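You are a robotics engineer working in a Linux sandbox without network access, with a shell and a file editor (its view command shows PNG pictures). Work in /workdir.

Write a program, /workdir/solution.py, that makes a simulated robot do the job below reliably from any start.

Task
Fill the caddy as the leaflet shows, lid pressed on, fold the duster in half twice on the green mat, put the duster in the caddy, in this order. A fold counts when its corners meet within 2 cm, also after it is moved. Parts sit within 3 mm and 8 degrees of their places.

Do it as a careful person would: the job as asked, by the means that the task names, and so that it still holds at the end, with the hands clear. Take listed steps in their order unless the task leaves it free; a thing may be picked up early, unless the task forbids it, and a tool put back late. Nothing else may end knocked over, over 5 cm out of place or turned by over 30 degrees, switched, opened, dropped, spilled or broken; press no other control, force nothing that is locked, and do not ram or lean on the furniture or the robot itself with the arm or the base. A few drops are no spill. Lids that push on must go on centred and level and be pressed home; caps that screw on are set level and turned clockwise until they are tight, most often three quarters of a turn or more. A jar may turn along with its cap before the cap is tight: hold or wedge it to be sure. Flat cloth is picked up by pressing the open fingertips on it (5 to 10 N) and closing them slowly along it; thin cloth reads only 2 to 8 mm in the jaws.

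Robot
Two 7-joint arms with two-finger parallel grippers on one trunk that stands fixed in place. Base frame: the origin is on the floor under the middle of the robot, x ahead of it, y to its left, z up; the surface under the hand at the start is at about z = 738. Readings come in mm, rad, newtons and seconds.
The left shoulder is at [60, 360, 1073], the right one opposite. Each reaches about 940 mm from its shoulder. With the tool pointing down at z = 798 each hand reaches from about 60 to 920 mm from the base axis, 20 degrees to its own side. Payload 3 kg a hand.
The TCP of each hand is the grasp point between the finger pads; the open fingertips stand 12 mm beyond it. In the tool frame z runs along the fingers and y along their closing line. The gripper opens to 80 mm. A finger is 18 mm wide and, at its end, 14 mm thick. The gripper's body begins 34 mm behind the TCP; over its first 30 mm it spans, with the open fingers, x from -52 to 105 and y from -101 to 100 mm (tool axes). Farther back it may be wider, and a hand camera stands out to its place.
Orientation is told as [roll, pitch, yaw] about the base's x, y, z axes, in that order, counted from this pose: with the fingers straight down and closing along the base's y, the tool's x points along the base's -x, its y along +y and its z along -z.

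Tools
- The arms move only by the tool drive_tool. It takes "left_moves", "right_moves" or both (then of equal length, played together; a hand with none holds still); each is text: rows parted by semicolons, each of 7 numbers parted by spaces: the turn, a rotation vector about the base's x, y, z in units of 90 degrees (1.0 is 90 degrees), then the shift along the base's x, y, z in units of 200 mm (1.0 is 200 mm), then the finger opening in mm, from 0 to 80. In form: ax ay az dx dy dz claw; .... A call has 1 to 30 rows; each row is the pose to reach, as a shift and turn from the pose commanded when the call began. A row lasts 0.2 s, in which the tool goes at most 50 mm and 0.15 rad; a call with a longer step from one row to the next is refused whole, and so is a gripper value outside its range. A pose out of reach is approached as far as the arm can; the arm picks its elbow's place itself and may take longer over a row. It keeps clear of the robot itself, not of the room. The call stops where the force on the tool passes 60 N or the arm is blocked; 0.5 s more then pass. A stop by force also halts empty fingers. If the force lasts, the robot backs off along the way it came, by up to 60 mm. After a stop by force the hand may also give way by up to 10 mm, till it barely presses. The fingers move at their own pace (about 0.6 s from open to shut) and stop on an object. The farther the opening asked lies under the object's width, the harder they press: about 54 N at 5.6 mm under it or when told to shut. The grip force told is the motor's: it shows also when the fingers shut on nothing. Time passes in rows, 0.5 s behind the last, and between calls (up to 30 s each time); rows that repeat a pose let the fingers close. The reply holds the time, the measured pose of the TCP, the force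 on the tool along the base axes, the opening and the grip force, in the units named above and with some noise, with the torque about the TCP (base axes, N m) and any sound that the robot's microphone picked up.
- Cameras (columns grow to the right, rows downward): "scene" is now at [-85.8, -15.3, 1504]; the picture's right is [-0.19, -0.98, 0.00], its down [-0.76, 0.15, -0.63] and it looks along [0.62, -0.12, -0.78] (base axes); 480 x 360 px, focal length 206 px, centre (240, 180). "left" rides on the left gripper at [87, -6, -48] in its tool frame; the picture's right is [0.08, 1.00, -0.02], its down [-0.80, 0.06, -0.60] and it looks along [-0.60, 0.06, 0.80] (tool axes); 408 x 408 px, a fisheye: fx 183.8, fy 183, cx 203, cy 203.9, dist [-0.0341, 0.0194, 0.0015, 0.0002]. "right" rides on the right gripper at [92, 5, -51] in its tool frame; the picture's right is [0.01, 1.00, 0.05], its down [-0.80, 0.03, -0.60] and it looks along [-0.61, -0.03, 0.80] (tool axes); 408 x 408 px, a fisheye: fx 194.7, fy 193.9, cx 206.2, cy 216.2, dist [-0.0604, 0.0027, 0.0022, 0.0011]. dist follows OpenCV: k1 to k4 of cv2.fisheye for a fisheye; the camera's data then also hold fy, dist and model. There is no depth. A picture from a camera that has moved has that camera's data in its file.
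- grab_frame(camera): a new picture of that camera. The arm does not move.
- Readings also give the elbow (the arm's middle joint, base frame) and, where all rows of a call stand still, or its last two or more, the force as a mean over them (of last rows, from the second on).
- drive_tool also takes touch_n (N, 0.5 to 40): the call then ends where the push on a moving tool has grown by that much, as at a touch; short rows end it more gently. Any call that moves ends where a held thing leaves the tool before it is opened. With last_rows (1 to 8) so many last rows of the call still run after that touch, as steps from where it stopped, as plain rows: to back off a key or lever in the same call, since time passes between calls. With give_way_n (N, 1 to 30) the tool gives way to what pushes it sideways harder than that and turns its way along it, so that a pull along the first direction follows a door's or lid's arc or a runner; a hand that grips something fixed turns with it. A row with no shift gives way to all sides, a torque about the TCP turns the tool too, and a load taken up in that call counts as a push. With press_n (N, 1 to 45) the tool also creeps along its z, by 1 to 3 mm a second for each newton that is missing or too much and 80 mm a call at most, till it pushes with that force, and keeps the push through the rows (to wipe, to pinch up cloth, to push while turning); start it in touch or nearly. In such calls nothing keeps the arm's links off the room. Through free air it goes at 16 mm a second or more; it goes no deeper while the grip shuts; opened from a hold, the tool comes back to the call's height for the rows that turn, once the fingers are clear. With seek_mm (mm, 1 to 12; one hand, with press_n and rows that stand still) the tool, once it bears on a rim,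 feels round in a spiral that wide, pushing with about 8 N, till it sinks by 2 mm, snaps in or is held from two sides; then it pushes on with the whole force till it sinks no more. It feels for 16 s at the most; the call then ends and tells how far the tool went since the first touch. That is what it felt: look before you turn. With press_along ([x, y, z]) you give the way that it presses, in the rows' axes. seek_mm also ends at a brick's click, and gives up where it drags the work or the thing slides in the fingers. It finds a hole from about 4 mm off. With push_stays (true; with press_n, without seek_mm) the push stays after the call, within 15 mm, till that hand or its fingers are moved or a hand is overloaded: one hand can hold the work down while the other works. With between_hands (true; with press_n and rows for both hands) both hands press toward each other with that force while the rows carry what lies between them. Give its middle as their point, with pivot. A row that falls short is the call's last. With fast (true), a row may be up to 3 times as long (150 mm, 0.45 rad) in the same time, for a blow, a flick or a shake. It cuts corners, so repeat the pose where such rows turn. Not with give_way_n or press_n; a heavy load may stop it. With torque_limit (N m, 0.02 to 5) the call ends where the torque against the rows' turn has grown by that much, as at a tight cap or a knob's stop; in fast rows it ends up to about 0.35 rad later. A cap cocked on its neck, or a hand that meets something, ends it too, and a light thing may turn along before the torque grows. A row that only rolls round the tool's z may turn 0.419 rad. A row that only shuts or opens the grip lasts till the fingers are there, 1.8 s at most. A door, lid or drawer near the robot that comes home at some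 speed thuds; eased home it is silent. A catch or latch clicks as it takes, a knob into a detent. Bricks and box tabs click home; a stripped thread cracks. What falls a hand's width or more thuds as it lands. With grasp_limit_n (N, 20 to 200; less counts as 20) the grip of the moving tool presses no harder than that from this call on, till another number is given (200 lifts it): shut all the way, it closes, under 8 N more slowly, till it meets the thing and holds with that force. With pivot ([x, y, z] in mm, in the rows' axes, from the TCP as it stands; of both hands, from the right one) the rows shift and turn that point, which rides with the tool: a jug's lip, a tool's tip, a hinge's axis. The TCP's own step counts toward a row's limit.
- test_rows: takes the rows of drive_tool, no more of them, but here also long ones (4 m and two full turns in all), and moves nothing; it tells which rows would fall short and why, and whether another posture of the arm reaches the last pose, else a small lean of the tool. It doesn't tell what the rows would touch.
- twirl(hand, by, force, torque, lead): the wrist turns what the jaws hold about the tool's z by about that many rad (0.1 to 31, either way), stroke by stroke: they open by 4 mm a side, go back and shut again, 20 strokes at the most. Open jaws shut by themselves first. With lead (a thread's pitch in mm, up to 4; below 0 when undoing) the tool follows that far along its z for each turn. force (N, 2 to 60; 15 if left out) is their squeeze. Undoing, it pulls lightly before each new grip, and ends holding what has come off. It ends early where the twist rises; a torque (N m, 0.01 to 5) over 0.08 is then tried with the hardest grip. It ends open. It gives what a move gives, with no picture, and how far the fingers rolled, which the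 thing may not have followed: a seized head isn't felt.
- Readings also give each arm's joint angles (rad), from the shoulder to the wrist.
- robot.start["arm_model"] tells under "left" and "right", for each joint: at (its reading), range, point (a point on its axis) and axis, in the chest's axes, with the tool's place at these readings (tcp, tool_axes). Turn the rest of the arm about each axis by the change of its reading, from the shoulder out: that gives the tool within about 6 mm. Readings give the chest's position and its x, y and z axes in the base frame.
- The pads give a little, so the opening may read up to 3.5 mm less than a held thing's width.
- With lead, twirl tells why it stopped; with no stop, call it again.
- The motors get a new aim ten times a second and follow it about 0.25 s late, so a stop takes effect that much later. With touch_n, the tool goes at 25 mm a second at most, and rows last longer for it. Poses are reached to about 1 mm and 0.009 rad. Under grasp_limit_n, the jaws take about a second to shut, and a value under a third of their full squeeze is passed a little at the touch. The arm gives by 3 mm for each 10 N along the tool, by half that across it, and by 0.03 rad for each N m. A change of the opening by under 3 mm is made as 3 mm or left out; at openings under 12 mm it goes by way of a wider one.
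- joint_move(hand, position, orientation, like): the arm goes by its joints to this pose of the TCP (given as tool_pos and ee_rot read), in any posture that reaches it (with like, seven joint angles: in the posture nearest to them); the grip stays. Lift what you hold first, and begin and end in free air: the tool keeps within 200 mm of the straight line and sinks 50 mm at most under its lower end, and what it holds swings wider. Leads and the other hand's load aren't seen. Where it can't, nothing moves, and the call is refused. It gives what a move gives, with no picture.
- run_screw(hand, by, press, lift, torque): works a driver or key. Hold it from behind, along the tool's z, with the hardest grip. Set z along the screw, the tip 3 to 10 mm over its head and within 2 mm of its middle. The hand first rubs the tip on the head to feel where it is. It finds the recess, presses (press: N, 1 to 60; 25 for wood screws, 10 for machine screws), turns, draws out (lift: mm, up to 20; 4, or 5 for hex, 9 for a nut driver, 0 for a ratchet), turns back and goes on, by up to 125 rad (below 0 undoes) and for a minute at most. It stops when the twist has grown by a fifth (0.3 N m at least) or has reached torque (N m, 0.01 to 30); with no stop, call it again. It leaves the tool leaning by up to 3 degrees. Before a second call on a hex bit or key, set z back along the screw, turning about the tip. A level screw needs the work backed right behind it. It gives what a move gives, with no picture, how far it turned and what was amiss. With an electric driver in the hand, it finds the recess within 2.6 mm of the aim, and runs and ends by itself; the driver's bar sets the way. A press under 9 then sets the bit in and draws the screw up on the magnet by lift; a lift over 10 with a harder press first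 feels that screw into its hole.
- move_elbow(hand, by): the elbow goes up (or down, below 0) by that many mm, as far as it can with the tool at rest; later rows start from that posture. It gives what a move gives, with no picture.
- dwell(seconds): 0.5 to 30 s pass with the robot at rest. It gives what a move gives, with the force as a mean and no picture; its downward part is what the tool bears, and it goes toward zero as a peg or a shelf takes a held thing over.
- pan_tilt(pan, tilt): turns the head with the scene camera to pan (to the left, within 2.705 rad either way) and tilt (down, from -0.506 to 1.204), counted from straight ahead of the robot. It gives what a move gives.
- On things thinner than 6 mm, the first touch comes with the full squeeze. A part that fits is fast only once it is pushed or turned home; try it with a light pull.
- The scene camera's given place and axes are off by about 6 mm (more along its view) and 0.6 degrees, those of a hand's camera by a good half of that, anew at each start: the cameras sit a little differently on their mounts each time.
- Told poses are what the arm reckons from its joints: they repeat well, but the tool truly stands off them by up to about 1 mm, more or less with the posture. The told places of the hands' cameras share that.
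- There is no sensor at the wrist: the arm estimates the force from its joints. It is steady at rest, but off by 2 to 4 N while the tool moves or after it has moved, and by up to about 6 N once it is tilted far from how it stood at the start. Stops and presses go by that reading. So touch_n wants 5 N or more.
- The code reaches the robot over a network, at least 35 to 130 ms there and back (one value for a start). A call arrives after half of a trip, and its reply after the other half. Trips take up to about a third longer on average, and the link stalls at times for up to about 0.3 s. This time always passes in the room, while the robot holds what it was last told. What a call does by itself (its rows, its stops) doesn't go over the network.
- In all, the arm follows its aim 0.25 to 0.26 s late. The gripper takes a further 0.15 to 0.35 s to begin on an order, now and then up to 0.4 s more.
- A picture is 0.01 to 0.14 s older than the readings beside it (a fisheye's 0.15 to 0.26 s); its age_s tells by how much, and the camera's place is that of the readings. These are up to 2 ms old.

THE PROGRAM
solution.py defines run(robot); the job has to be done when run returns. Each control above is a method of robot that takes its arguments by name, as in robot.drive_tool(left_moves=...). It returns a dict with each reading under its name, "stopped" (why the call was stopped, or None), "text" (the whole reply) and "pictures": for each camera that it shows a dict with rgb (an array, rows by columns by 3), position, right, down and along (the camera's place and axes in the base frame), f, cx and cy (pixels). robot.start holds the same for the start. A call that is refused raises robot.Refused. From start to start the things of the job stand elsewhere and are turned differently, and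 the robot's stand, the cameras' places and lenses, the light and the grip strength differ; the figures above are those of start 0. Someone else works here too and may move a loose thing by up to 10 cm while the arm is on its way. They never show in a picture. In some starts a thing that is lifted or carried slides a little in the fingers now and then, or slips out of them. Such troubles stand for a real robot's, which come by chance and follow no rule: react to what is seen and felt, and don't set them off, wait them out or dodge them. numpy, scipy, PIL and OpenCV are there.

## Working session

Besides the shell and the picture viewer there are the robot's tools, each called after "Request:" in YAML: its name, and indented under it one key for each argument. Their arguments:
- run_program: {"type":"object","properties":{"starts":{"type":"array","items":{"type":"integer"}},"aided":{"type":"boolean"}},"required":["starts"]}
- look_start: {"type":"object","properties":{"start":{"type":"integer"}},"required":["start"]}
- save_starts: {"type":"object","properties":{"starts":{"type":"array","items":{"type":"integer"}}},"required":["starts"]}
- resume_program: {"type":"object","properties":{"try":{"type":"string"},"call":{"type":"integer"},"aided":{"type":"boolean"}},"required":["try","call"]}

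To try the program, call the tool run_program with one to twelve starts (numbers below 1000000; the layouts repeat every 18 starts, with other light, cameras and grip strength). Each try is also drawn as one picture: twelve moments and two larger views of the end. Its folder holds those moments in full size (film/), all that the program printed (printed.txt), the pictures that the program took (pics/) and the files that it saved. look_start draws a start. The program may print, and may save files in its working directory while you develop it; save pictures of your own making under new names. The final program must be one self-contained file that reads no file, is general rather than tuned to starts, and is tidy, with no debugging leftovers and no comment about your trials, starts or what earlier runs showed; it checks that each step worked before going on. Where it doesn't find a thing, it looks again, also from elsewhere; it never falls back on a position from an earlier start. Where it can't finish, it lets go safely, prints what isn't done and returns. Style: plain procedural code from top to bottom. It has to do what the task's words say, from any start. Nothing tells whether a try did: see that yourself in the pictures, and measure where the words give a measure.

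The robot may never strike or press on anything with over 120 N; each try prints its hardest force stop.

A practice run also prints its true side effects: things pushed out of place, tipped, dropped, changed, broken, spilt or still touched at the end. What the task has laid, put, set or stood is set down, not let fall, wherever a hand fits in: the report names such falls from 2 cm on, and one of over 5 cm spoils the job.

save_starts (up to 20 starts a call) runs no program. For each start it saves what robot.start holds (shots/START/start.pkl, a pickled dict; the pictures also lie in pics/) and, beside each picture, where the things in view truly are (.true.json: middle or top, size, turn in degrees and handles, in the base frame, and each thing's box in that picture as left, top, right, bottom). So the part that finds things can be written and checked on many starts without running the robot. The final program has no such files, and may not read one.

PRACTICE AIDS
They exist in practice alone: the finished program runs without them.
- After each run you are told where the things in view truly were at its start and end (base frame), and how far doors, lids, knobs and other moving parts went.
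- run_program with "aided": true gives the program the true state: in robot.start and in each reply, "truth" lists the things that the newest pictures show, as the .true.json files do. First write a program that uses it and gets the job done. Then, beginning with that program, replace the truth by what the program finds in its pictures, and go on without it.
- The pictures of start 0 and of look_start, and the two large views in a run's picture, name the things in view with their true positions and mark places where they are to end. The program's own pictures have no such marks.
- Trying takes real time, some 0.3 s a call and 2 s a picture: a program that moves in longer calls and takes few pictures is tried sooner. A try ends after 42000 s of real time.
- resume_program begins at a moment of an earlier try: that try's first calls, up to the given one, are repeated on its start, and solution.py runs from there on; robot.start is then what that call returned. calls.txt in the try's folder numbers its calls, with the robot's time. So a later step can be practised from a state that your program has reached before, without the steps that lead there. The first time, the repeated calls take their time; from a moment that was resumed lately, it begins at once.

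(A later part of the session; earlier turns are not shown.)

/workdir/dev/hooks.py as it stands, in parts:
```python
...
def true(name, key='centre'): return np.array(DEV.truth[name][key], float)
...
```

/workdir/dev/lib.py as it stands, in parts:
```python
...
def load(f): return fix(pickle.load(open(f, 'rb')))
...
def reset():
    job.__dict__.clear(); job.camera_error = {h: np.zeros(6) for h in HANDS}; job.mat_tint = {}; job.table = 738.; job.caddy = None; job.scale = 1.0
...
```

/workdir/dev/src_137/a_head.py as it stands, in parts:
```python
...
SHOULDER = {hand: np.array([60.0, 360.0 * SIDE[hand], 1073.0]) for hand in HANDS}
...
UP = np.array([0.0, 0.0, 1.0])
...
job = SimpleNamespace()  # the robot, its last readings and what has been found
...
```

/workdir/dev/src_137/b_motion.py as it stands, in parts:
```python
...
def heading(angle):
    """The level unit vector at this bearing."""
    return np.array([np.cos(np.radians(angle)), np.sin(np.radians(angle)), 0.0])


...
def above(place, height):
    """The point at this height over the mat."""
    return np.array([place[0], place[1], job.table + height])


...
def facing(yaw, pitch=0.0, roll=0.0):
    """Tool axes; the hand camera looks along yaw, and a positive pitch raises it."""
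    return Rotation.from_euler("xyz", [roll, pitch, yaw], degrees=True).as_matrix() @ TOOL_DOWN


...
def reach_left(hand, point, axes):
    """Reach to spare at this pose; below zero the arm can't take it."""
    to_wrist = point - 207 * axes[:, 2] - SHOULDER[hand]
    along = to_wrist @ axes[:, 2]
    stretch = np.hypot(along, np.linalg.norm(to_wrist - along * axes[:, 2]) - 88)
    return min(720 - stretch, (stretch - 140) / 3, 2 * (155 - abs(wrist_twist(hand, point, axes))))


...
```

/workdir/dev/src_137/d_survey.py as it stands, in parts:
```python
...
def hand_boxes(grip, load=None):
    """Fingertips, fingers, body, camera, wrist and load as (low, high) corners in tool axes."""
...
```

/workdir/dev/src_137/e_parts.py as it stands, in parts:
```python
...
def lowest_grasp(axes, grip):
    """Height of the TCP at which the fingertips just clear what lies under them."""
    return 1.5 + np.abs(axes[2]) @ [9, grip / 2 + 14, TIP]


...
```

```bash
cd /workdir && cat src/f_cloth.py
```

```text
# ---------------------------------------------------------------- seeing the duster

def choose_bench():
    """Choose the stretch of the mat's front edge behind which the duster is folded."""
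    middle = job.mat.mean(0)
    front = min((job.mat + np.roll(job.mat, 1, axis=0)) / 2, key=lambda side: unit(side - middle)[0])
    job.ahead = bearing(middle - front)
    left = heading(job.ahead + 90)

    def merit(spot):
        reach = max(apart(spot + 290 * heading(job.ahead) + 135 * SIDE[hand] * left, SHOULDER[hand]) for hand in HANDS)
        return 2 * min(np.abs((caddy_outline() - spot) @ left).min(), 260) - reach

    spot = max((front + offset * left for offset in range(-240, 241, 10)), key=merit)
    picture, offsets, fits = look_at("right", spot + 10 * heading(job.ahead), 200), np.arange(-25, 25.1, 0.5), []
    lefts = np.arange(-150, 151, 2)[:, None]
    hidden = is_warm(sample(picture, np.array([spot + 24 * heading(job.ahead) + lefts * left]), "tint"))[0]
    if hidden.mean() > 0.9:
        raise Setback("the duster hides the table's edge")
    for ahead in job.ahead + np.arange(-4, 4.1, 0.25):
        grid = spot + lefts[~hidden] * heading(ahead + 90) + offsets[:, None, None] * heading(ahead)
        shade = np.median(np.log(sample(picture, grid) + 8), axis=1)
        change = np.linalg.norm(ndimage.gaussian_filter1d(shade, 2, axis=0, order=1), axis=1)
        fits.append((change.max(), offsets[change.argmax()], ahead))
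    log('edge', np.array(max(fits)) * [100, 1, 1] - [0, 0, job.ahead])
    _, offset, job.ahead = max(fits)
    job.edge = spot + offset * heading(job.ahead)


def bench(ahead, left=0.0, height=0.0):
    """A point told from the middle of the chosen stretch of the mat's front edge."""
    return above(job.edge + ahead * heading(job.ahead) + left * heading(job.ahead + 90), height)


def trace_duster(picture, near):
    """The duster's shape on a grid round a place, or None if it is not in the picture."""
    grid = level_grid(near, 280, 1)
    tint, seen = sample(picture, grid, "tint"), in_view(picture, grid)
    on_mat = np.minimum(depth_inside(job.mat, grid), -35 - depth_inside(caddy_outline(), grid))
    rough = largest_patch(ndimage.binary_opening(is_warm(tint) & seen & (on_mat > -10), iterations=3))
    if rough.sum() < 90 ** 2:
        return None
    warmth, hue, away = tint[..., 0], tint[..., 0] - tint[..., 1], ndimage.distance_transform_edt(~rough)
    mask = np.where(on_mat > 10, (warmth > 0.5 * np.median(warmth[rough])) & (away < 25),
                    (hue > 0.5 * np.median(hue[rough])) & (away < 8))
    mask = ndimage.binary_fill_holes(largest_patch(ndimage.binary_opening(mask)))
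    cells = cv2.findContours(mask.astype(np.uint8), cv2.RETR_EXTERNAL, cv2.CHAIN_APPROX_NONE)[0][0][:, 0, ::-1]
    outline = grid[tuple(cells.T)]
    centre, _, yaw = cv2.minAreaRect(outline[:, :2].astype(np.float32))
    yaw = job.ahead + wrap(4 * (yaw - job.ahead)) / 4
    return SimpleNamespace(grid=grid, mask=mask, outline=outline, area=int(mask.sum()), centre=above(centre, 0),
                           yaw=yaw, depth=np.ptp(outline @ heading(yaw)), width=np.ptp(outline @ heading(yaw + 90)),
                           corners=outer_corners(outline, yaw), eye=picture["place"],
                           whole=not (mask & ~ndimage.binary_erosion(seen, iterations=4)).any())


def see_duster(near, height=330):
    """Look down on the duster; if it is not near this place, search the mat for it."""
    for rise, back in ((height, 0), (380, 45), (380, 0), (430, 45)):
        hand, choices = take_turn(near), []
        for (turn, pitch), short in product(((0, 10), (0, 5), (-90 * SIDE[hand], 14), (180, 14)), (0, 40, 80, 160)):
            eye = above(near, rise) - short * heading(job.ahead) - back * heading(job.ahead + turn)
            axes = facing(job.ahead + turn, pitch)
            choices.append((eye - axes @ CAMERA, axes, 0.3 * abs(turn) + short - 4 * pitch))
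        travel_to_best(hand, ranked_poses(hand, choices, 80), hold=1, grip=80)
        duster = trace_duster(take_picture(hand), above(near, 3))
        if duster and (duster.whole or rise > 400) and apart(duster.centre, near) < 90:
            job.things["duster"] = np.empty((0, 3))
            return duster
        if duster:
            near = duster.centre
        else:
            survey()
            near = job.things["duster"].mean(0) if len(job.things["duster"]) > 200 else bench(MIDDLE)
    raise Setback("the duster was not found")


def outer_corners(outline, yaw):
    """The outline's four corners as they lie on the bench: far left, near left, near right, far right."""
    reaches = [outline @ heading(yaw + angle) for angle in (45, 135, 225, 315)]
    return np.array([outline[reach > reach.max() - 2].mean(0) for reach in reaches])


def measure_corners(duster):
    """Put the duster's corners where they are seen from straight above, at the heights that follow from both views."""
    for index, aslant in enumerate(duster.corners):
        view = trace_duster(look_at("right", aslant, 230), aslant)
        if view is None:
            raise Setback("the duster is no longer where it was")
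        corner = outer_corners(view.outline, duster.yaw)[index]
        rays = np.array([view.eye - corner, aslant - duster.eye])
        duster.corners[index] = corner + np.linalg.lstsq(rays.T, aslant - corner, rcond=None)[0][0] * rays[0]
    return duster


def far_corner(hand, near):
    """The duster's far corner on this hand's side, as its camera sees it near a place."""
    grid = level_grid(near, 45, 1)
    tint = sample(take_picture(hand), grid, "tint")
    if is_warm(tint).sum() < 15 ** 2:
        raise Setback("a corner of the duster was not seen")
    cloth = ndimage.binary_opening(tint[..., 0] > 0.5 * np.median(tint[is_warm(tint)][:, 0]))
    return outer_corners(grid[largest_patch(cloth)], job.ahead)[0 if hand == "left" else 3]


def is_rectangle(duster):
    return duster.area > 0.85 * duster.depth * duster.width


def corner_faults(duster):
    """How far the outline stays from making a right angle at each corner."""
    faults = []
    for index, corner in enumerate(outer_corners(duster.outline, duster.yaw)):
        sides = np.array([heading(duster.yaw + 90 * index), heading(duster.yaw + 90 * index + 90)])
        spread = duster.outline[np.linalg.norm(duster.outline - corner, axis=1) < 70] @ sides.T
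        faults.append(np.linalg.norm(spread - spread.max(0), axis=1).min())
    return np.array(faults)


# ---------------------------------------------------------------- handling cloth

def slide_duster(start, yaw, turn, *goals, firmly=False):
    """Press the open fingers on the duster, turn them, and slide them to each goal.

    Pressed firmly, they stay on it even if the layers under them slide apart."""
    hand = take_turn(start)
    if yaw is None:
        yaw = bearing(start - SHOULDER[hand]) - 45 * SIDE[hand] - turn / 2
    axes = easy_way_round(hand, start, yaw, turn)
    travel(hand, above(start, 65), axes, grip=70)
    touch_down(hand, 57)
    height = position(hand)[2] - job.table
    log('slide', hand, in_bench(np.array([position(hand)])), force(hand))
    push = float(np.clip(5 + 3 * (height - TIP), 9, 18)) if firmly else 5
    stops = [{hand: (above(goal, height), turned(UP, turn) @ axes)} for goal in goals]
    move(*stops, step=20, press_n=push)
    if apart(position(hand), goals[-1]) > 40:  # cut short, perhaps with the duster hanging over the edge
        move(stops[-1], step=20, press_n=push)
    log('slid', hand, in_bench(np.array([position(hand)])), force(hand))
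    shift([hand], 70 * UP)


def inner_places(duster, margin):
    """The places that lie this far inside the outline, or nearly as far as any."""
    depth = ndimage.distance_transform_edt(duster.mask)
    return duster.grid[depth > min(margin, 0.8 * depth.max())]


def line_up(duster, turn):
    """Turn the duster and slide it to the middle of the bench; give its new shape.

    Where there is room for both hands on it, they keep it from twisting."""
    cloth, part = inner_places(duster, 40), turn if abs(turn) < 110 else turn / 2
    middle, yaw = cloth[np.linalg.norm(cloth - cloth.mean(0), axis=1).argmin()], -part / 2
    spread = (cloth - middle)[np.abs((cloth - middle) @ heading(yaw)) < 2] @ heading(yaw + 90)
    span = 2 * min(spread.max(), -spread.min())
    log('line up', round(turn), round(span))
    if span < 185:
        lengthwise = duster.yaw + 90 * (duster.depth > duster.width)
        slide_duster(middle, lengthwise if part == turn else None, turn, bench(MIDDLE))
        return see_duster(bench(MIDDLE))
    hover(side_by_side(middle, yaw, span, 0), 18, 30)
    move(*(side_by_side(above(middle + share * (bench(MIDDLE) - middle), 18), yaw + share * part, span, 0)
           for share in np.linspace(-0.25, 1, 21).clip(0)), step=20, press_n=6)
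    shift(HANDS, 70 * UP)
    duster = see_duster(bench(MIDDLE))
    trace('turned', round(duster.area / DUSTER ** 2, 2), pics=[])
    return duster if part == turn else line_up(duster, part)


def holds_cloth(hand):
    return job.grip[hand] == 0 and 0.7 < opening(hand) < 15


def carry(*stops, **options):
    """Move hands that hold the duster."""
    arrive(*stops, **options)
    if not all(holds_cloth(hand) for hand in stops[0]):
        raise Setback("the duster slipped out of a hand")


def hover(poses, height, grip):
    """Bring the hands from the sides to this height over {hand: (place, axes)}."""
    unwind()
    outward = heading(job.ahead + 90)
    stops = [{hand: (above(place + aside * SIDE[hand] * outward, height + rise), axes)
              for hand, (place, axes) in poses.items()} for aside, rise in ((70, 130), (0, 45), (0, 0))]
    arrive(*stops[:2], step=45, grip=grip)
    arrive(stops[2], step=25)


def pinch(hands, grip):
    """Press the open fingertips on the cloth under them and shut them; tell whether they hold it."""
    work_fingers(hands, [grip] * 5 + [0] * 6, press_n=10, grasp_limit_n=45)
    trace('pinched', grip, *[opening(h) for h in hands], pics=hands)
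    return all(holds_cloth(hand) for hand in hands)


def let_cloth_go(hands, grip):
    """Open the fingers while they bear lightly on the cloth, which smooths out the pinch, and lift them."""
    work_fingers(hands, [0] * 3 + [grip] * 2, press_n=5)
    shift(hands, 70 * UP)


def hold_across(ahead, height, span, lean=0.0, hands=HANDS):
    """Poses of the hands on a line along the table's edge, cameras outward, leaning ahead by lean."""
    return side_by_side(bench(ahead, 0, height), job.ahead, span, lean, hands)


def side_by_side(middle, yaw, span, lean, hands=HANDS):
    """Poses of the hands across the direction yaw, leaning that way; close together, they also lean apart."""
    across, pitch = heading(yaw + 90), -12 if 0 < span < 150 else 0
    return {hand: (middle + SIDE[hand] * span / 2 * across, turned(across, lean) @ facing(yaw - 90 * SIDE[hand], pitch))
            for hand in hands}


def jut_out(front, inward, overhang):
    """Slide the duster until a point of its rim, from which it lies inward, juts over the table's edge."""
    slide_duster(front + 90 * heading(inward), inward, wrap(job.ahead - inward), bench(90 - overhang))


def take_by_faces(hands, span, overhang, leans, thickness):
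    """Scoop up the cloth that juts over the table's edge and grip it; tell whether each hand holds this thickness."""
    def jaws(before, height, grip=80):
        """Poses with the tip of the lower pad that far before the edge, and at that height."""
        offset = turned(heading(job.ahead + 90), -lean) @ (grip / 2 * heading(job.ahead) + TIP * UP)
        return side_by_side(bench(-before, 0, height) + offset, job.ahead, span, -lean, hands)

    unwind(0.8)
    arrive(hold_across(250, 200, 2 * span, 0, hands), hold_across(150, 100, span, 0, hands), grip=80)
    for lean in leans:
        for hand in hands:
            with suppress(job.robot.Refused):  # a low elbow spares the wrist, which bends only so far outward
                job.readings.update(job.robot.move_elbow(hand=hand, by=-90 if lean == leans[0] else -30))
        low = max(9 - 80 * np.sin(np.radians(lean)), -7 - overhang)
        approach = [hold_across(0, 90, span, -lean, hands), jaws(60, 18), jaws(overhang + 3, low), jaws(8, low)]
        scoop = [jaws(overhang / 2, -3), jaws(4.5, 4.5)]
        if in_reach(*approach, *scoop):
            break
    arrive(*approach, step=15, hold=1)
    trace('under', pics=hands[:1])
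    arrive(*scoop, step=3, hold=1)
    for hand in hands:
        rows = [(*jaws(4, 4.5, grip)[hand], grip) for grip in np.repeat((64, 48, 32, 16, 0, 0, 0), 3)]
        drive({hand: rows}, grasp_limit_n=45)
    trace('scooped', lean, *[opening(h) for h in hands], *[np.array(job.readings[h + '_joint angles']) for h in hands], pics=hands)
    if all(holds_cloth(hand) and opening(hand) > thickness for hand in hands):
        return True
    move(jaws(17, -2, 60), jaws(62, 54, 60), step=10, grip=60)
    move(approach[0], hold_across(150, 100, span, 0, hands), step=20)
    return False


def lay_flap(hands, way):
    """Open the fingers on an edge that they hold upright, and tip it over this way as they leave."""
    work_fingers(hands, [22] * 2)
    move(*({hand: (position(hand) + ahead * way + rise * UP, tool_axes(hand)) for hand in hands}
           for ahead, rise in ((20, 2), (40, 22), (40, 90))), step=12)


# ---------------------------------------------------------------- spreading the duster

def drape(duster):
    """Slide most of the duster over the table's edge, where it falls open, and back; give its new shape."""
    cloth = inner_places(duster, 38)
    offsets = cloth - cloth.mean(0)
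    start = cloth[(offsets @ heading(job.ahead) - np.abs(offsets @ heading(job.ahead + 90))).argmax()]
    slide_duster(start, job.ahead, 0, bench(150), *[bench(28)] * 5, bench(MIDDLE + 110), firmly=True)
    return see_duster(bench(MIDDLE))


def trail(hand):
    """Pinch up the cloth under the hand, lift it high and trail it over the bench, which undoes folds."""
    if pinch([hand], PINCH):
        way = (above(position(hand), 400), bench(-35, 0, 400), bench(-35, 0, 190), bench(40, 0, 50),
               bench(MIDDLE + 110, 0, 19))
        carry(*({hand: (point, tool_axes(hand))} for point in way))
    let_cloth_go([hand], PINCH)


def draw_out(duster):
    """Trail the duster by its top layer at a long side; give its new shape."""
    outward = heading(duster.yaw + (180 if duster.width > duster.depth else 90))
    cloth = inner_places(duster, 20)
    offsets = cloth - cloth.mean(0)
    place = cloth[(offsets @ outward - np.abs(offsets @ np.cross(outward, UP))).argmax()]
    hand = take_turn(place)
    travel(hand, above(place, 50), easy_way_round(hand, place, bearing(outward)), grip=PINCH)
    go(hand, above(place, 20))
    trail(hand)
    return see_duster(bench(MIDDLE))


def open_out(duster):
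    """Let one side after the other fall open until the whole duster shows; give its shape."""
    if is_rectangle(duster) and duster.area < 0.65 * DUSTER ** 2:
        duster = draw_out(duster)
        trace('drawn out', round(duster.area / DUSTER ** 2, 2), pics=[])
    areas = []
    for count in range(24):
        if areas and duster.area > 0.95 * DUSTER ** 2 and corner_faults(duster).max() < 24:
            return duster
        areas.append(duster.area)
        if len(areas) > 4 and duster.area < min(0.75 * DUSTER ** 2, 1.1 * areas[-5]):
            duster, areas = draw_out(duster), []
            trace('drawn out', round(duster.area / DUSTER ** 2, 2), pics=[])
        askew = duster.yaw - job.ahead if duster.area > 0.6 * DUSTER ** 2 else 0
        duster = drape(line_up(duster, wrap((90 if count % 2 else 180) - askew)))
        trace('draped', round(duster.area / DUSTER ** 2, 2), np.array([duster.depth, duster.width, corner_faults(duster).max()]).round(), pics=[])
    raise Setback("the duster did not fall open")


def pull_diagonal(ends, length):
    """Press on the duster at a left and a right corner, and draw them apart to this length."""
    ways = {hand: SIDE[hand] * heading(bearing(ends[0] - ends[1])) for hand in HANDS}
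    hover({hand: (end - 55 * ways[hand], facing(bearing(-ways[hand]))) for hand, end in zip(HANDS, ends)}, 18, 30)
    pulls = [0] * 4 + list(np.linspace(0, 4 + 0.5 * (length - apart(*ends)), 6))
    rows = {hand: [(position(hand) + pull * ways[hand], tool_axes(hand), 30) for pull in pulls] for hand in HANDS}
    drive(rows, press_n=6)
    shift(HANDS, 70 * UP)


def pull_square(duster):
    """Draw the open duster's diagonals out until its sides are taut and at right angles; give its shape."""
    for leeway in (6, 7, 8, 9, 10, 12, 14):
        if abs(duster.yaw - job.ahead) > 12 or apart(duster.centre, bench(MIDDLE)) > 40:
            duster = line_up(duster, job.ahead - duster.yaw)
        corners = measure_corners(duster).corners
        sides = [apart(corners[index], corners[index - 1]) for index in range(4)]
        short, long = sorted((corners[[0, 2]], corners[[1, 3]]), key=lambda ends: apart(*ends))
        trace('measured', np.round(sides), round(apart(*long) - apart(*short)), pics=[])
        if apart(*long) - apart(*short) > leeway or np.ptp(sides) > leeway + 4:
            pull_diagonal(short, np.sqrt(2) * np.mean(sorted(sides)[2:]))
            duster = see_duster(bench(MIDDLE))
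        else:
            return duster
    raise Setback("the duster does not lie flat")


def lay_out(duster):
    """Pull the open duster square, and turn its flattest corner to the far right, to end on top; give its shape."""
    duster = pull_square(duster)
    lowest = (duster.corners[:, 2] - [0, 0, 0, 2]).argmin()
    log('heights', duster.corners[:, 2] - job.table)
    return duster if lowest == 3 else pull_square(line_up(duster, wrap(job.ahead + 270 - 90 * lowest - duster.yaw)))
```

```bash
cd /workdir && cat src/f_fold.py; cat dev/lib.py; cat dev/build.sh; cat dev/x_parts.py; cat dev/x_full.py
```

```text
# ---------------------------------------------------------------- folding the duster

def fold_across(duster, grip):
    """Pinch up the duster's middle line, let its halves hang, and pull it back onto the mat doubled."""
    corners = duster.corners * [1, 1, 0]
    along, across = corners[[0, 3]].mean(0) - corners[[1, 2]].mean(0), corners[:2].mean(0) - corners[2:].mean(0)
    line, poses = unit(across + np.cross(UP, along)), {}
    crossing = duster.outline[np.abs((duster.outline - corners.mean(0)) @ np.cross(line, UP)) < 1]
    for hand in HANDS:
        outward = SIDE[hand] * line
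        poses[hand] = (crossing[(crossing @ outward).argmax()] - 15 * outward, facing(bearing(-outward), -7))
    hover(poses, 18, grip)
    if not pinch(HANDS, grip):
        let_cloth_go(HANDS, grip)
        return see_duster(bench(MIDDLE))
    log('at', in_bench(np.array([position(h) for h in HANDS])))
    drop, span = np.linalg.norm(along) / 2, apart(position("left"), position("right"))
    lifted = {hand: (above(position(hand), 100), tool_axes(hand)) for hand in HANDS}
    carry(lifted, hold_across(100, drop + 35, span), step=25, hold=2)
    trace('hang', span, pics=HANDS)
    way = ((-60, drop + 35, 28), (-60, 50, 24), (-10, 25, 16), (20, 20, 16), (drop + 40, 20, 16))
    carry(*(hold_across(ahead, height, span, lean) for ahead, height, lean in way), step=20)
    log('joints', *[np.array(job.readings[h + '_joint angles']) for h in HANDS])
    work_fingers(HANDS, [25, 25])
    shift(HANDS, 70 * UP)
    return see_duster(bench(120), 280)


def fold_over(duster):
    """Take the near end of the doubled duster in both hands, and swing it over onto the far end."""
    far_left, left, right, far_right = measure_corners(duster).corners
    width, length = apart(left, right), apart(far_left + far_right, left + right) / 2
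    span, far = max(width - 34, 108), length - OVERHANG
    park("right")
    lookout = above(far_left, 90) - 82 * heading(job.ahead) - width / 2 * heading(job.ahead + 90)
    travel("left", *side_by_side(lookout, job.ahead, span, 10)["left"], hold=1)
    left_camera_error = far_corner("left", above(far_left, 3)) - above(far_left, 3)
    trace('strip', in_bench(duster.corners), pics=[])
    jut_out((left + right) / 2, bearing(far_left + far_right - left - right), OVERHANG)
    if not take_by_faces(HANDS, span, OVERHANG, (35, 33, 29, 24), 2.2):
        return see_duster(bench(MIDDLE))
    arc = ((35, 70, -20), (far - length / 2, length / 2 - 4, 0), (far - 118, 120, 5), (far - 82, 90, 10))
    carry(*(hold_across(ahead, height, span, lean) for ahead, height, lean in arc), step=15, hold=1)
    far_left, far_right = (far_corner(hand, bench(far, SIDE[hand] * width / 2, 3)) for hand in HANDS)
    far_left -= left_camera_error
    trace('far end', in_bench(np.array([far_left, far_right])), width, far, left_camera_error, pics=[])
    if abs(apart(far_left, far_right) - width) > 25:
        raise Setback("the duster's far end does not lie flat")
    way = unit(np.cross(far_left - far_right, UP))
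    middle = far_left + (width / 2 - 3) * unit(far_right - far_left)

    def over_end(ahead, height, lean):
        return side_by_side(above(middle + ahead * way, height), bearing(way), span, lean)

    carry(over_end(-40, 50, 15), over_end(-21, 27, 15), step=10, hold=1)
    trace('laid', pics=HANDS)
    work_fingers(HANDS, [24])
    move(over_end(-6, 30, 8), grip=54, hold=1)
    move(over_end(4, 26, 0), over_end(42, 26, 0), over_end(50, 110, 0), step=12)
    return see_duster(bench(MIDDLE), 280)


def folds_of(duster):
    """How often the duster looks neatly folded in half; corners that don't meet make it look too large."""
    short, long = np.sort([duster.depth, duster.width]) - job.side / 2
    leeway = min(job.foldings, 5)
    log('folds', short, long if long < 60 else long - job.side / 2, duster.area / duster.depth / duster.width)
    if not is_rectangle(duster) or not -12 < short < 11.5 + leeway:
        return 0
    return 2 if long < 15.5 + leeway else int(-15 < long - job.side / 2 < 21 + leeway)


def fold_once():
    """Spread the duster out, fold it in half, and turn it lengthwise; give its shape."""
    survey()
    if job.edge is None:
        choose_bench()
    duster = open_out(see_duster(bench(MIDDLE)))
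    for grip in (PINCH, 54, 64):
        duster = lay_out(duster)
        job.side, job.foldings = np.sqrt(duster.area), job.foldings + 1
        duster = fold_across(duster, grip)
        if duster.area < 0.75 * DUSTER ** 2:
            break
    trace('ONCE', duster.depth, duster.width, duster.area / duster.depth / duster.width, pics=[])
    if folds_of(duster) != 1:
        raise Setback("the first fold went wrong")
    return line_up(duster, job.ahead - 90 - duster.yaw)


def fold_again():
    """Fold the doubled duster in half again, and turn its loose corners to the table's edge."""
    duster = see_duster(bench(MIDDLE))
    if apart(duster.centre, bench(MIDDLE)) > 25:
        duster = line_up(duster, job.ahead - duster.yaw)
    if folds_of(duster) != 1:
        duster = fold_once()
    duster = fold_over(duster)
    trace('TWICE', duster.depth, duster.width, duster.area / duster.depth / duster.width, pics=[])
    if folds_of(duster) != 2:
        raise Setback("the second fold went wrong")
    line_up(duster, job.ahead + 135 - duster.yaw)


# ---------------------------------------------------------------- putting the duster away

def way_into_tray():
    """Stops that lay the hanging duster down along a diagonal of the tray, and the direction in which they lead."""
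    tray, boxes, points = caddy_place("tray", height_of("tray")), hand_boxes(22), obstacles()
    easings = ((0, 0), (12, 0), (-12, 0), (12, 10), (-12, 10), (18, 20), (-18, 20))
    for (askew, rise), turn in product(easings, (135, 45, -135, -45)):
        way = heading(job.caddy.yaw + turn + askew)
        path = ((-105, 265), (-105, 190), (-75, 160), (50 - rise, 28 + rise), (90 - rise, 50 + rise))
        poses = [leaning_out(tray + ahead * way + height * UP, facing(bearing(way) - 90)) for ahead, height in path]
        stops = [{"right": pose} for pose in poses]
        roomy = all(clearance(*pose, boxes, points) > 3 and reach_left("right", *pose) > 5 for pose in poses)
        if roomy and in_reach(*stops):
            log('way', turn, askew, rise, round(np.degrees(np.arccos(min(1, -stops[3]["right"][1][2, 2])))))
            return stops[:-1], way
    raise Setback("the tray is out of reach")


def lift_by_corners():
    """Slide the folded duster's loose corners over the table's edge, take all four, and lift it by them."""
    for overhang, thickness in ((30, 3.6), (38, 3.6), (45, 0)):
        duster = see_duster(bench(MIDDLE), 280)
        if apart(duster.centre, bench(MIDDLE)) > 40:
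            duster = line_up(duster, 0)
        corners = measure_corners(duster).corners
        corners = np.roll(corners, -(corners @ heading(job.ahead)).argmin(), axis=0)
        trace('READY', pics=[])
        jut_out(corners[0], bearing(corners[2] - corners[0]), overhang)
        if take_by_faces(["right"], 0, overhang, (42, 39, 35, 29), thickness):
            way = ((50, 75, -20), (180, 210, 0), (180, 270, 0))
            return carry(*(hold_across(ahead, height, 0, lean, ["right"]) for ahead, height, lean in way), step=15)
    raise Setback("the folded duster was not caught at the table's edge")


def lay_in_tray():
    """Lay the hanging duster down in the tray."""
    trace('lifted', opening("right"))
    stops, way = way_into_tray()
    carry(stops[0], step=20, hold=4)
    carry(*stops[1:], step=12)
    trace('laid')
    lay_flap(["right"], way)


def cloth_in_tray():
    """The places, 2 mm apart, that the duster covers in and round the tray, told from how the empty tray looked."""
    unwind(1.6)
    travel("right", job.empty_tray["tcp"], job.empty_tray["tool"], hold=1)
    grid = level_grid(caddy_place("tray", height_of("tray") + 10), 170, 2)
    change = sample(take_picture("right"), grid, "tint") - sample(job.empty_tray, grid, "tint")
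    change = ndimage.gaussian_filter(change @ [1, -1], 1.5)
    covered = ndimage.binary_opening(change > max(0.08, 0.5 * np.percentile(change[45:-45, 45:-45], 80)), iterations=3)
    log('contrast', np.percentile(change[45:-45, 45:-45], 80), 2 * np.sqrt(covered.sum()))
    return grid[largest_patch(ndimage.binary_closing(covered, iterations=5))]


def see_empty_tray():
    """Put the caddy where the closed tin in it is seen, and give a picture of its tray."""
    expected = caddy_place("recess", height_of("recess") + height_of("closed tin"))
    follow_caddy(expected, find_circle(look_at("right", expected, 190), expected, job.scale * RADIUS["label"], 45))
    return look_at("right", caddy_place("tray", height_of("tray")), 220)


def tray_margin(cloth):
    """How far these places stay inside the tray's outer walls."""
    return depth_inside(tray_outline(), cloth).min()


def settle_in_tray(cloth):
    """Press on the duster, which covers these places, and slide it square into the middle of the tray."""
    middle, _, yaw = cv2.minAreaRect(cloth[:, :2].astype(np.float32))
    turn, height = turned(UP, wrap(4 * (job.caddy.yaw - yaw)) / 4), height_of("tray") + 20
    choices = [(above(middle, height), facing(yaw, pitch), pitch)
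               for yaw, pitch in product(range(0, 360, 10), (0, 12, 22, 30))
               if ranked_poses("right", [(caddy_place("tray", height), turn @ facing(yaw, pitch), 0)], 70)]
    _, axes = travel_to_best("right", ranked_poses("right", choices, 70), back=25, grip=70)
    touch_down("right", 35)
    goal = caddy_place("tray", position("right")[2] - job.table)
    log('settle', goal - position("right"), wrap(4 * (job.caddy.yaw - yaw)) / 4, np.degrees(np.arccos(-axes[2, 2])), goal[2] - job.table)
    go("right", goal, turn @ axes, step=4, press_n=5, press_along=[0, 0, -1])
    shift(["right"], 70 * UP)


def stow_duster():
    """Put the folded duster in the caddy's tray; if it has come undone, fold it anew."""
    lift_hands(150)
    park("left")
    job.empty_tray = job.empty_tray or see_empty_tray()
    if len(cloth_in_tray()) < 1000:
        if folds_of(see_duster(bench(MIDDLE), 280)) != 2:
            fold_again()
        lift_by_corners()
        lay_in_tray()
    cloth = cloth_in_tray()
    if len(cloth) >= 1000 and tray_margin(cloth) < 12:
        trace('PUT', tray_margin(cloth), pics=[])
        with suppress(Setback):
            settle_in_tray(cloth)
        cloth = cloth_in_tray()
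    if len(cloth) < 1000:
        raise Setback("the duster does not lie in the tray")
    sides = cv2.minAreaRect(cloth[:, :2].astype(np.float32))[1]
    trace('STOWED', tray_margin(cloth), np.array(sides), pics=[])
    if tray_margin(cloth) < -10 or np.abs(np.array(sides) - DUSTER / 2).max() > 35:
        choices = [(above(cloth.mean(0), height_of("tray") + 35), facing(yaw), 0) for yaw in range(0, 360, 15)]
        travel_to_best("right", ranked_poses("right", choices, PINCH), grip=PINCH)
        trail("right")
        raise Setback("the duster did not lie folded in the tray")
    park("right")
import sys, glob, pickle, json, os
sys.path.insert(0, '/workdir/dev')
import vis
for f in sorted(glob.glob('/workdir/src/*.py')): exec(compile(open(f).read(), f, 'exec'))
np.set_printoptions(precision=2, suppress=True, linewidth=200)
def fix(p):
    p.setdefault('place', np.array(p['position'], float)); p.setdefault('axes', np.array([p['right'], p['down'], p['along']], float)); return p
def load(f): return fix(pickle.load(open(f, 'rb')))
def alltruth(pics):
    T = {}
    for p in pics: T.update(vis.things(p))
    return T
class FakeRobot:
    def grab_frame(s, camera): return {'pictures': {camera: s.p}}
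def retake(f):
    p = pickle.load(open(f, 'rb')); h = 'left' if '_left_' in f else 'right'
    job.robot = FakeRobot(); job.robot.p = p; job.readings = {}
    for k, (pos, ax, op) in p['tools'].items():
        job.readings.update({k + '_tool_pos': pos, k + '_ee_rot': Rotation.from_matrix(ax @ TOOL_DOWN.T).as_euler('xyz'), k + '_grip_width': op})
    if 'state' in p: job.__dict__.update(p['state'])
    return take_picture(h)
def reset():
    job.__dict__.clear(); job.camera_error = {h: np.zeros(6) for h in HANDS}; job.mat_tint = {}; job.table = 738.; job.caddy = None; job.scale = 1.0
def draw_map(pics, f=0.75):
    g = job.grid; im = np.zeros(g.shape); n = np.zeros(g.shape[:2])
    for p in pics: v = in_view(p, g); im += sample(p, g) * v[..., None]; n += v
    im = (im / np.maximum(n, 1)[..., None])[..., ::-1].astype(np.uint8).copy()
    px = lambda q: (int((q[1] - g[0, 0, 1]) / CELL), int((q[0] - g[0, 0, 0]) / CELL))
    im[job.free ^ ndimage.binary_erosion(job.free)] = (0, 255, 0)
    for k, c in (('others', (255, 0, 0)), ('parts', (255, 255, 255)), ('duster', (0, 0, 0))):
        for q in job.things.get(k, []): im[px(q)[::-1]] = c
    for o in (job.mat, caddy_outline()): cv2.polylines(im, [np.array([px(q) for q in o])], True, (255, 0, 255))
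    for k, c in (('tin', (0, 255, 255)), ('lid', (255, 255, 0)), ('brush', (0, 0, 255))): cv2.circle(im, px(job.guesses[k][0]), 14, c, 1)
    return im[::-1, ::-1][50:-70].copy()
def from_png(run, n):
    f = glob.glob(f'/workdir/runs/{run}/pics/{n:03d}_*.png')[0]; h = 'left' if 'left' in f else 'right'
    p = json.load(open(f[:-3] + 'json')); p['rgb'] = cv2.imread(f)[..., ::-1].copy()
    for g in sorted(glob.glob(f'/workdir/runs/{run}/snap*.pkl'))[:1]: job.__dict__.update(pickle.load(open(g, 'rb'))['state'])
    ax = np.array([p['right'], p['down'], p['along']]).T @ np.array([[0, 1, 0], [-0.8, 0, -0.6], [-0.6, 0, 0.8]])
    job.robot = FakeRobot(); job.robot.p = p
    job.readings = {h + '_tool_pos': np.array(p['position']) - ax @ CAMERA, h + '_ee_rot': Rotation.from_matrix(ax @ TOOL_DOWN.T).as_euler('xyz')}
    return take_picture(h)
def at_call(run, call):
    calls = [int(l.split()[0]) for l in open(f'/workdir/runs/{run}/calls.txt') if 'grab_frame' in l]
    ns = sorted(int(os.path.basename(f).split('_')[0]) for f in glob.glob(f'/workdir/runs/{run}/pics/*.png'))
    ns = [n for n in ns if n]; return dict(zip(calls[::-1], ns[::-1]))[max(c for c in calls if c <= call)]
def begin(run, table=738.):
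    reset(); job.table = table; job.stowed = {}
    for n in sorted(int(os.path.basename(f).split('_')[0]) for f in glob.glob(f'/workdir/runs/{run}/pics/*.png') if not os.path.basename(f).startswith('000'))[:2]: from_png(run, n)
#!/bin/bash
# build.sh [experiment]  : dev build with hooks; no argument: final build
cd /workdir
if [ -z "$1" ]; then cat src/*.py > solution.py; else cat src/*.py dev/hooks.py "$@" > solution.py; fi
python -m py_compile solution.py && python -m pyflakes solution.py 2>/dev/null | head
import glob
def run(robot):
    s = os.getcwd().split('start')[-1]
    try:
        dev_resume(robot, sorted(glob.glob(f'/workdir/runs/*_start{s}/snap*end.pkl'))[-1][14:]); DEV.limit = job.readings['time_s'] + 300; DEV.short = 1
        persist(seat_tin, 2)
    except Exception as e:
        log('CRASH', traceback.format_exc()[-600:])
    snap('right', 'end')
def run(robot):
    try:
        dev_begin(robot); DEV.keep = False; DEV.limit = 800
        persist(find_caddy, 3)
        for step in (seat_tin, close_tin, stand_brush): persist(step, 7)
        DEV.keep = True; snap('right', 'filled'); log('FILLED', job.scale); DEV.short = 1
        DEV.limit = job.readings['time_s'] + 2600
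        persist(fold_once, 3); persist(fold_again, 3); persist(stow_duster, 2); log('DONE')
    except Exception as e:
        log('CRASH', traceback.format_exc()[-600:])
    DEV.keep = True; snap('right', 'end')
```

View /workdir/runs/137_start4008/film.png

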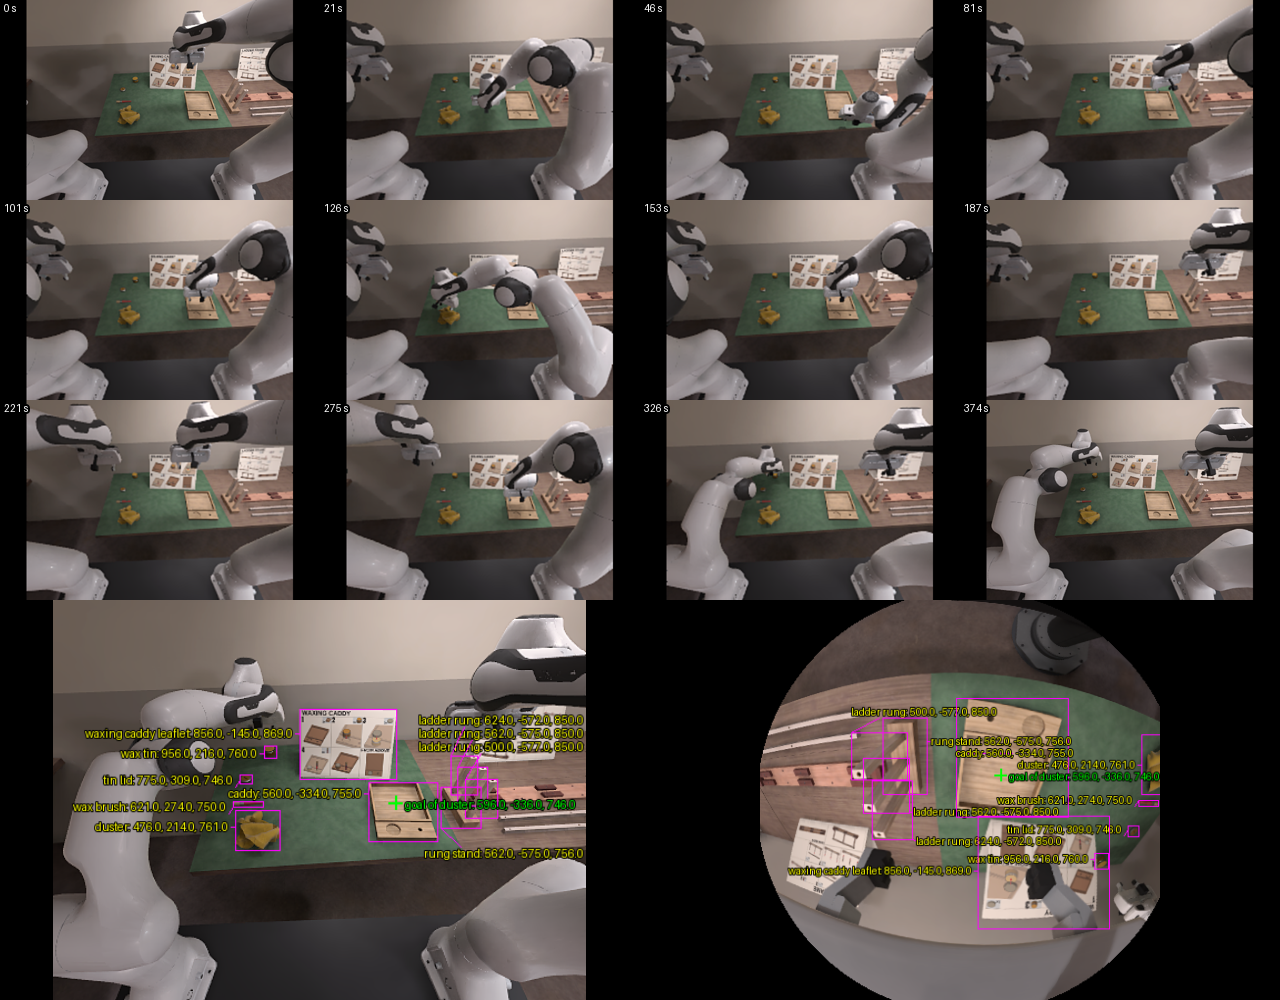

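```bash
cd /workdir && tail -32 runs/137_start4008/calls.txt | cut -c1-170; cat dev/hooks.py; cat > tmp/r.py <<'E'
exec(open('/workdir/dev/lib.py').read())
reset(); job.table=740
for D in (860,880,907,930,950):
    foot=above(SHOULDER['left']+D*heading(-9),0)
    print(D)
    for yawrel in (0,180):
      out=[]
      for pitch in (-70,-60,-50,-40,-30,30,40,43,50,55,60,65,70,80):
        ax=facing(-9+yawrel,pitch)
        if ax[:,2]@heading(-9)<0: continue
        p=foot+max(33,lowest_grasp(ax,80))*UP
        corners=np.array([[b[i][0],b[j][1],b[k][2]] for b in hand_boxes(80) for i in (0,1) for j in (0,1) for k in (0,1)])
        out.append((pitch,round(reach_left('left',p,ax)),round((corners@ax[2]).min()+33)))
      print(' ',yawrel,out)
E
python tmp/r.py
```

```text
220 329.3 s drive_tool
221 330.3 s drive_tool
222 331.2 s drive_tool
223 337.2 s drive_tool
224 337.4 s grab_frame
225 337.5 s grab_frame
226 340.1 s drive_tool
227 340.2 s grab_frame
228 340.4 s grab_frame
229 342.2 s drive_tool
230 342.3 s grab_frame
231 342.4 s grab_frame
232 344.7 s drive_tool
233 344.8 s grab_frame
234 344.9 s grab_frame
235 346.8 s drive_tool
236 347.6 s drive_tool
237 350.5 s joint_move
238 353.6 s test_rows
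239 356.9 s drive_tool
240 357.0 s grab_frame
241 357.3 s test_rows
242 358.7 s drive_tool
243 358.9 s grab_frame
244 361.3 s drive_tool
245 361.5 s test_rows
246 368.1 s drive_tool
247 368.4 s grab_frame
248 369.6 s drive_tool
249 371.9 s drive_tool
250 372.9 s drive_tool
251 373.8 s drive_tool


# ---- development hooks
import pickle, time, sys, copy, traceback
DEV = SimpleNamespace(n=0, truth={}, tag='', t0=time.time(), log=open('log.txt', 'w'), keep=True, calls=0, last={}, limit=1e9)
def log(*a):
    txt = ' '.join(np.array2string(x, precision=1, suppress_small=True, separator=',', max_line_width=999).replace('\n', '').replace(' ', '') if isinstance(x, np.ndarray) else ('%.2f' % x if isinstance(x, (float, np.floating)) else str(x)) for x in a)
    DEV.log.write('[%d %.0f] %s\n' % (DEV.calls, job.readings['time_s'], txt)); DEV.log.flush()
def note_truth(r):
    tr = r.get('truth') or []
    if isinstance(tr, dict): tr = tr['things']
    for t in tr: DEV.truth[t['name'] + ('_top' if 'top' in t else '')] = t
def where(): return '<'.join([f.name for f in traceback.extract_stack()[::-1] if f.filename == traceback.extract_stack()[-1].filename and f.name not in ('where', 'call', 'drive', 'move', 'go', 'run', 'take_picture', 'snap')][:3])
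class Spy:
    def __init__(s, robot):
        s.r = robot; s.start = robot.start; s.Refused = robot.Refused; note_truth(robot.start); DEV.calls = 0
    def __getattr__(s, name):
        def call(**k):
            if job.readings['time_s'] > DEV.limit: DEV.limit = 1e9; raise TimeoutError('time cap')
            r = getattr(s.r, name)(**k); DEV.calls += 1; note_truth(r); DEV.last = r
            if r.get('stopped') and 'as much as was asked' not in r['stopped']: log('STOP', where(), r['stopped'][:110])
            if name == 'drive_tool' and 'short' in r['text'] and getattr(DEV, 'short', 0): log('FELL', where(), *[np.array(r[h + '_joint angles']) for h in HANDS], r['text'][max(r['text'].index('short') - 60, 0):][:170].replace('\n', ' '))
            if name == 'test_rows' and 'short' in r['text'] and getattr(DEV, 'short', 0): log('SHORT', where(), r['text'][:150])
            ex = {k: v for k, v in r.items() if 'sound' in k or 'heard' in k or 'microphone' in k}
            if ex: log('SOUND', where(), ex)
            return r
        return call
_take_picture = take_picture
def take_picture(camera):
    p = _take_picture(camera); DEV.n += 1
    if DEV.keep and 'survey' not in where():
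        d = {k: v for k, v in p.items() if k != 'tint'}; d['truth'] = DEV.last.get('truth'); d['table'] = getattr(job, 'table', None); d['tools'] = {h: (position(h), tool_axes(h), opening(h)) for h in HANDS}
        d['state'] = {k: v for k, v in job.__dict__.items() if k not in ('robot', 'readings', 'grid')}; d['call'] = DEV.calls
        pickle.dump(d, open('snap_%03d_%s_%s.pkl' % (DEV.n, camera, DEV.tag or where().replace('look_at<', '').split('<')[0]), 'wb'))
    return p
def snap(camera, tag):
    DEV.tag = tag; p = take_picture(camera); DEV.tag = ''; return p
def true(name, key='centre'): return np.array(DEV.truth[name][key], float)
def dev_begin(robot):
    job.robot = Spy(robot); job.readings = dict(robot.start)
    if 'left_tool_pos' not in job.readings: job.readings.update(robot.dwell(seconds=0.5))
    job.grip = {h: min(opening(h), 80) if job.readings[h + '_gripper_force'] < 5 else 0 for h in HANDS}
    job.camera_error = {h: np.zeros(6) for h in HANDS}; job.mat_tint = {}; job.table = 740.; job.caddy = None; job.scale = 1.0; job.surveys = 0; job.load = {}; job.stowed = {}; job.empty_tray = None; job.edge = None; job.foldings = 0; job.side = 298.
def dev_resume(robot, f):
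    dev_begin(robot); st = pickle.load(open('/workdir/runs/' + f, 'rb'))['state']; st.pop('grip'); job.__dict__.update(st)
    if isinstance(job.stowed, list): job.stowed = {'recess': (28, 49), 'hole': (14, 2 + job.scale * BRUSH_LENGTH)}
def tt(n): t = DEV.truth.get(n); return t and (t['centre'], t['tilt'], t['foot_top_z'])
import os
def variant():
    q = open('/workdir/dev/queue.txt').read().split('\n')
    n = max(int(d[:3]) for d in os.listdir('/workdir/runs') if d[:3].isdigit())
    try: n = int(os.path.basename(os.getcwd())[:3])
    except Exception: pass
    return q[1 + n - int(q[0])].split()
def corners(): return true('duster', 'own_corners') - job.table * UP
def gaps():
    c = corners(); return np.array([np.linalg.norm(c[i] - c[j]) for i, j in ((0, 1), (2, 3), (1, 2), (3, 0), (0, 2), (1, 3))]).round().astype(int)
def trace(tag, *a, pics=['right']):
    for h in pics: snap(h, tag)
    if 'duster' not in DEV.truth: return log(tag, *a)
    c = corners(); d = c - job.edge * [1, 1, 0]; b = np.c_[d @ heading(job.ahead), d @ heading(job.ahead + 90), c[:, 2]].round().astype(int)
    log(tag, *a, '|', b, DEV.truth['duster']['lies_open'], gaps())
def in_bench(c): d = c - job.edge; return np.c_[d @ heading(job.ahead), d @ heading(job.ahead + 90), d[:, 2]].round().astype(int)
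def force(hand): return np.array(job.readings[hand + "_wrist_force"], float)
860
  0 [(-70, 12, -57), (-60, 27, -44), (-50, 34, -29), (-40, 31, -11), (-30, 20, 8)]
  180 [(30, 20, 18), (40, 31, 18), (43, 33, 18), (50, 34, 18), (55, 32, 16), (60, 27, 11), (65, 21, 7), (70, 12, 2), (80, 26, -5)]
880
  0 [(-70, -6, -57), (-60, 9, -44), (-50, 15, -29), (-40, 12, -11), (-30, 1, 8)]
  180 [(30, 1, 18), (40, 12, 18), (43, 14, 18), (50, 15, 18), (55, 13, 16), (60, 9, 11), (65, 3, 7), (70, -6, 2), (80, 6, -5)]
907
  0 [(-70, -30, -57), (-60, -16, -44), (-50, -10, -29), (-40, -14, -11), (-30, -26, 8)]
  180 [(30, -26, 18), (40, -14, 18), (43, -12, 18), (50, -10, 18), (55, -12, 16), (60, -16, 11), (65, -22, 7), (70, -30, 2), (80, -20, -5)]
930
  0 [(-70, -51, -57), (-60, -38, -44), (-50, -32, -29), (-40, -36, -11), (-30, -48, 8)]
  180 [(30, -48, 18), (40, -36, 18), (43, -34, 18), (50, -32, 18), (55, -34, 16), (60, -38, 11), (65, -43, 7), (70, -51, 2), (80, -42, -5)]
950
  0 [(-70, -70, -57), (-60, -56, -44), (-50, -51, -29), (-40, -55, -11), (-30, -68, 8)]
  180 [(30, -68, 18), (40, -55, 18), (43, -53, 18), (50, -51, 18), (55, -53, 16), (60, -56, 11), (65, -62, 7), (70, -70, 2), (80, -62, -5)]
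```

```bash
cd /workdir && ls shots | sort -n | tr '\n' ' '; cat dev/vis.py | head -30; cat > tmp/r.py <<'E'
import json,glob,numpy as np,os
S=[np.array([60,360]),np.array([60,-360])]
rows={}
for d in sorted(os.listdir('/workdir/shots'),key=int):
    T={}
    for f in glob.glob(f'/workdir/shots/{d}/**/*.true.json',recursive=True):
        j=json.load(open(f)); j=j['things'] if isinstance(j,dict) else j
        for t in j:
            if 'centre' in t: T[t['name']]=np.array(t['centre'])
    rows.setdefault(int(d)%18,[]).append([int(min(np.linalg.norm(T[n][:2]-s) for s in S)) if n in T else -1 for n in ('wax tin','tin lid','wax brush','duster')])
for k in sorted(rows): print(k, np.max(rows[k],0), np.min(rows[k],0),len(rows[k]))
E
python tmp/r.py
```

```text
0 1 2 3 4 5 6 7 8 9 10 11 12 13 14 15 16 17 100 101 102 103 104 105 106 107 108 109 110 111 112 113 114 115 116 117 118 119 120 121 122 123 124 125 126 127 128 129 130 131 132 133 134 135 136 137 138 139 140 141 142 143 144 145 146 147 148 149 150 151 152 153 154 155 156 157 158 159 import sys, pickle, glob, os, numpy as np, cv2
def project(pic, pts):
    A = np.array([pic['right'], pic['down'], pic['along']], float)
    q = (np.asarray(pts, float) - np.array(pic['position'], float)) @ A.T
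    if pic.get('model') == 'fisheye':
        r = np.hypot(q[..., 0], q[..., 1]) + 1e-9
        th = np.arctan2(r, q[..., 2]); k = pic['dist']
        s = th * (1 + k[0] * th**2 + k[1] * th**4 + k[2] * th**6 + k[3] * th**8) / r
    else: s = 1 / np.maximum(q[..., 2], 1e-6)
    return np.stack([pic['cx'] + pic['f'] * q[..., 0] * s, pic['cy'] + pic.get('fy', pic['f']) * q[..., 1] * s], -1)
def things(pic):
    t = pic.get('truth') or []
    if isinstance(t, dict): t = t['things']
    return {x['name'] + ('_top' if 'top' in x else ''): x for x in t}
def ortho(pic, c, z, half=160, res=1.0):
    g = np.arange(-half, half, res)
    X, Y = np.meshgrid(c[0] - g, c[1] - g, indexing='ij')
    uv = project(pic, np.stack([X, Y, np.full_like(X, z)], -1)).astype(np.float32)
    return cv2.remap(pic['rgb'][..., ::-1].copy(), uv[..., 0], uv[..., 1], cv2.INTER_CUBIC)
def tile(ims, cols, out):
    H = max(i.shape[0] for i in ims); W = max(i.shape[1] for i in ims)
    ims = [np.pad(i, ((0, H - i.shape[0]), (0, W - i.shape[1]), (0, 0))) for i in ims]
    while len(ims) % cols: ims.append(np.zeros_like(ims[0]))
    cv2.imwrite(out, np.vstack([np.hstack(ims[i:i + cols]) for i in range(0, len(ims), cols)]))
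COL = [(0, 0, 255), (255, 0, 0), (255, 0, 255), (255, 255, 255)]
def label(f): return f.split('/')[-2].split('_')[-1][5:] + ':' + os.path.basename(f)[5:-4]
if __name__ == '__main__':
    mode, out, cols, half, res = sys.argv[1], sys.argv[2], int(sys.argv[3]), float(sys.argv[4]), float(sys.argv[5])
    ims = []
    for f in sys.argv[6:]:
0 [768 691 618 467] [768 691 618 467] 4
1 [667 443 546 445] [666 443 546 445] 4
2 [783 638 530 421] [783 637 530 421] 4
3 [844 682 739 600] [844 682 739 600] 4
4 [641 726 631 487] [641 726 631 487] 4
5 [663 723 512 482] [663 723 512 481] 4
6 [711 862 703 588] [711 862 703 588] 4
7 [545 752 518 385] [545 752 518 385] 4
8 [679 797 571 436] [679 796 571 436] 4
9 [752 860 652 518] [752 860 652 518] 4
10 [765 761 576 447] [764 760 576 447] 5
11 [783 612 614 487] [783 612 614 487] 5
12 [842 716 567 440] [842 716 567 440] 5
13 [551 882 708 543] [551 882 708 543] 5
14 [824 708 650 517] [824 708 650 517] 5
15 [690 712 522 471] [690 712 522 471] 5
16 [658 722 646 540] [658 722 646 540] 4
17 [634 678 617 493] [634 678 617 493] 4
```

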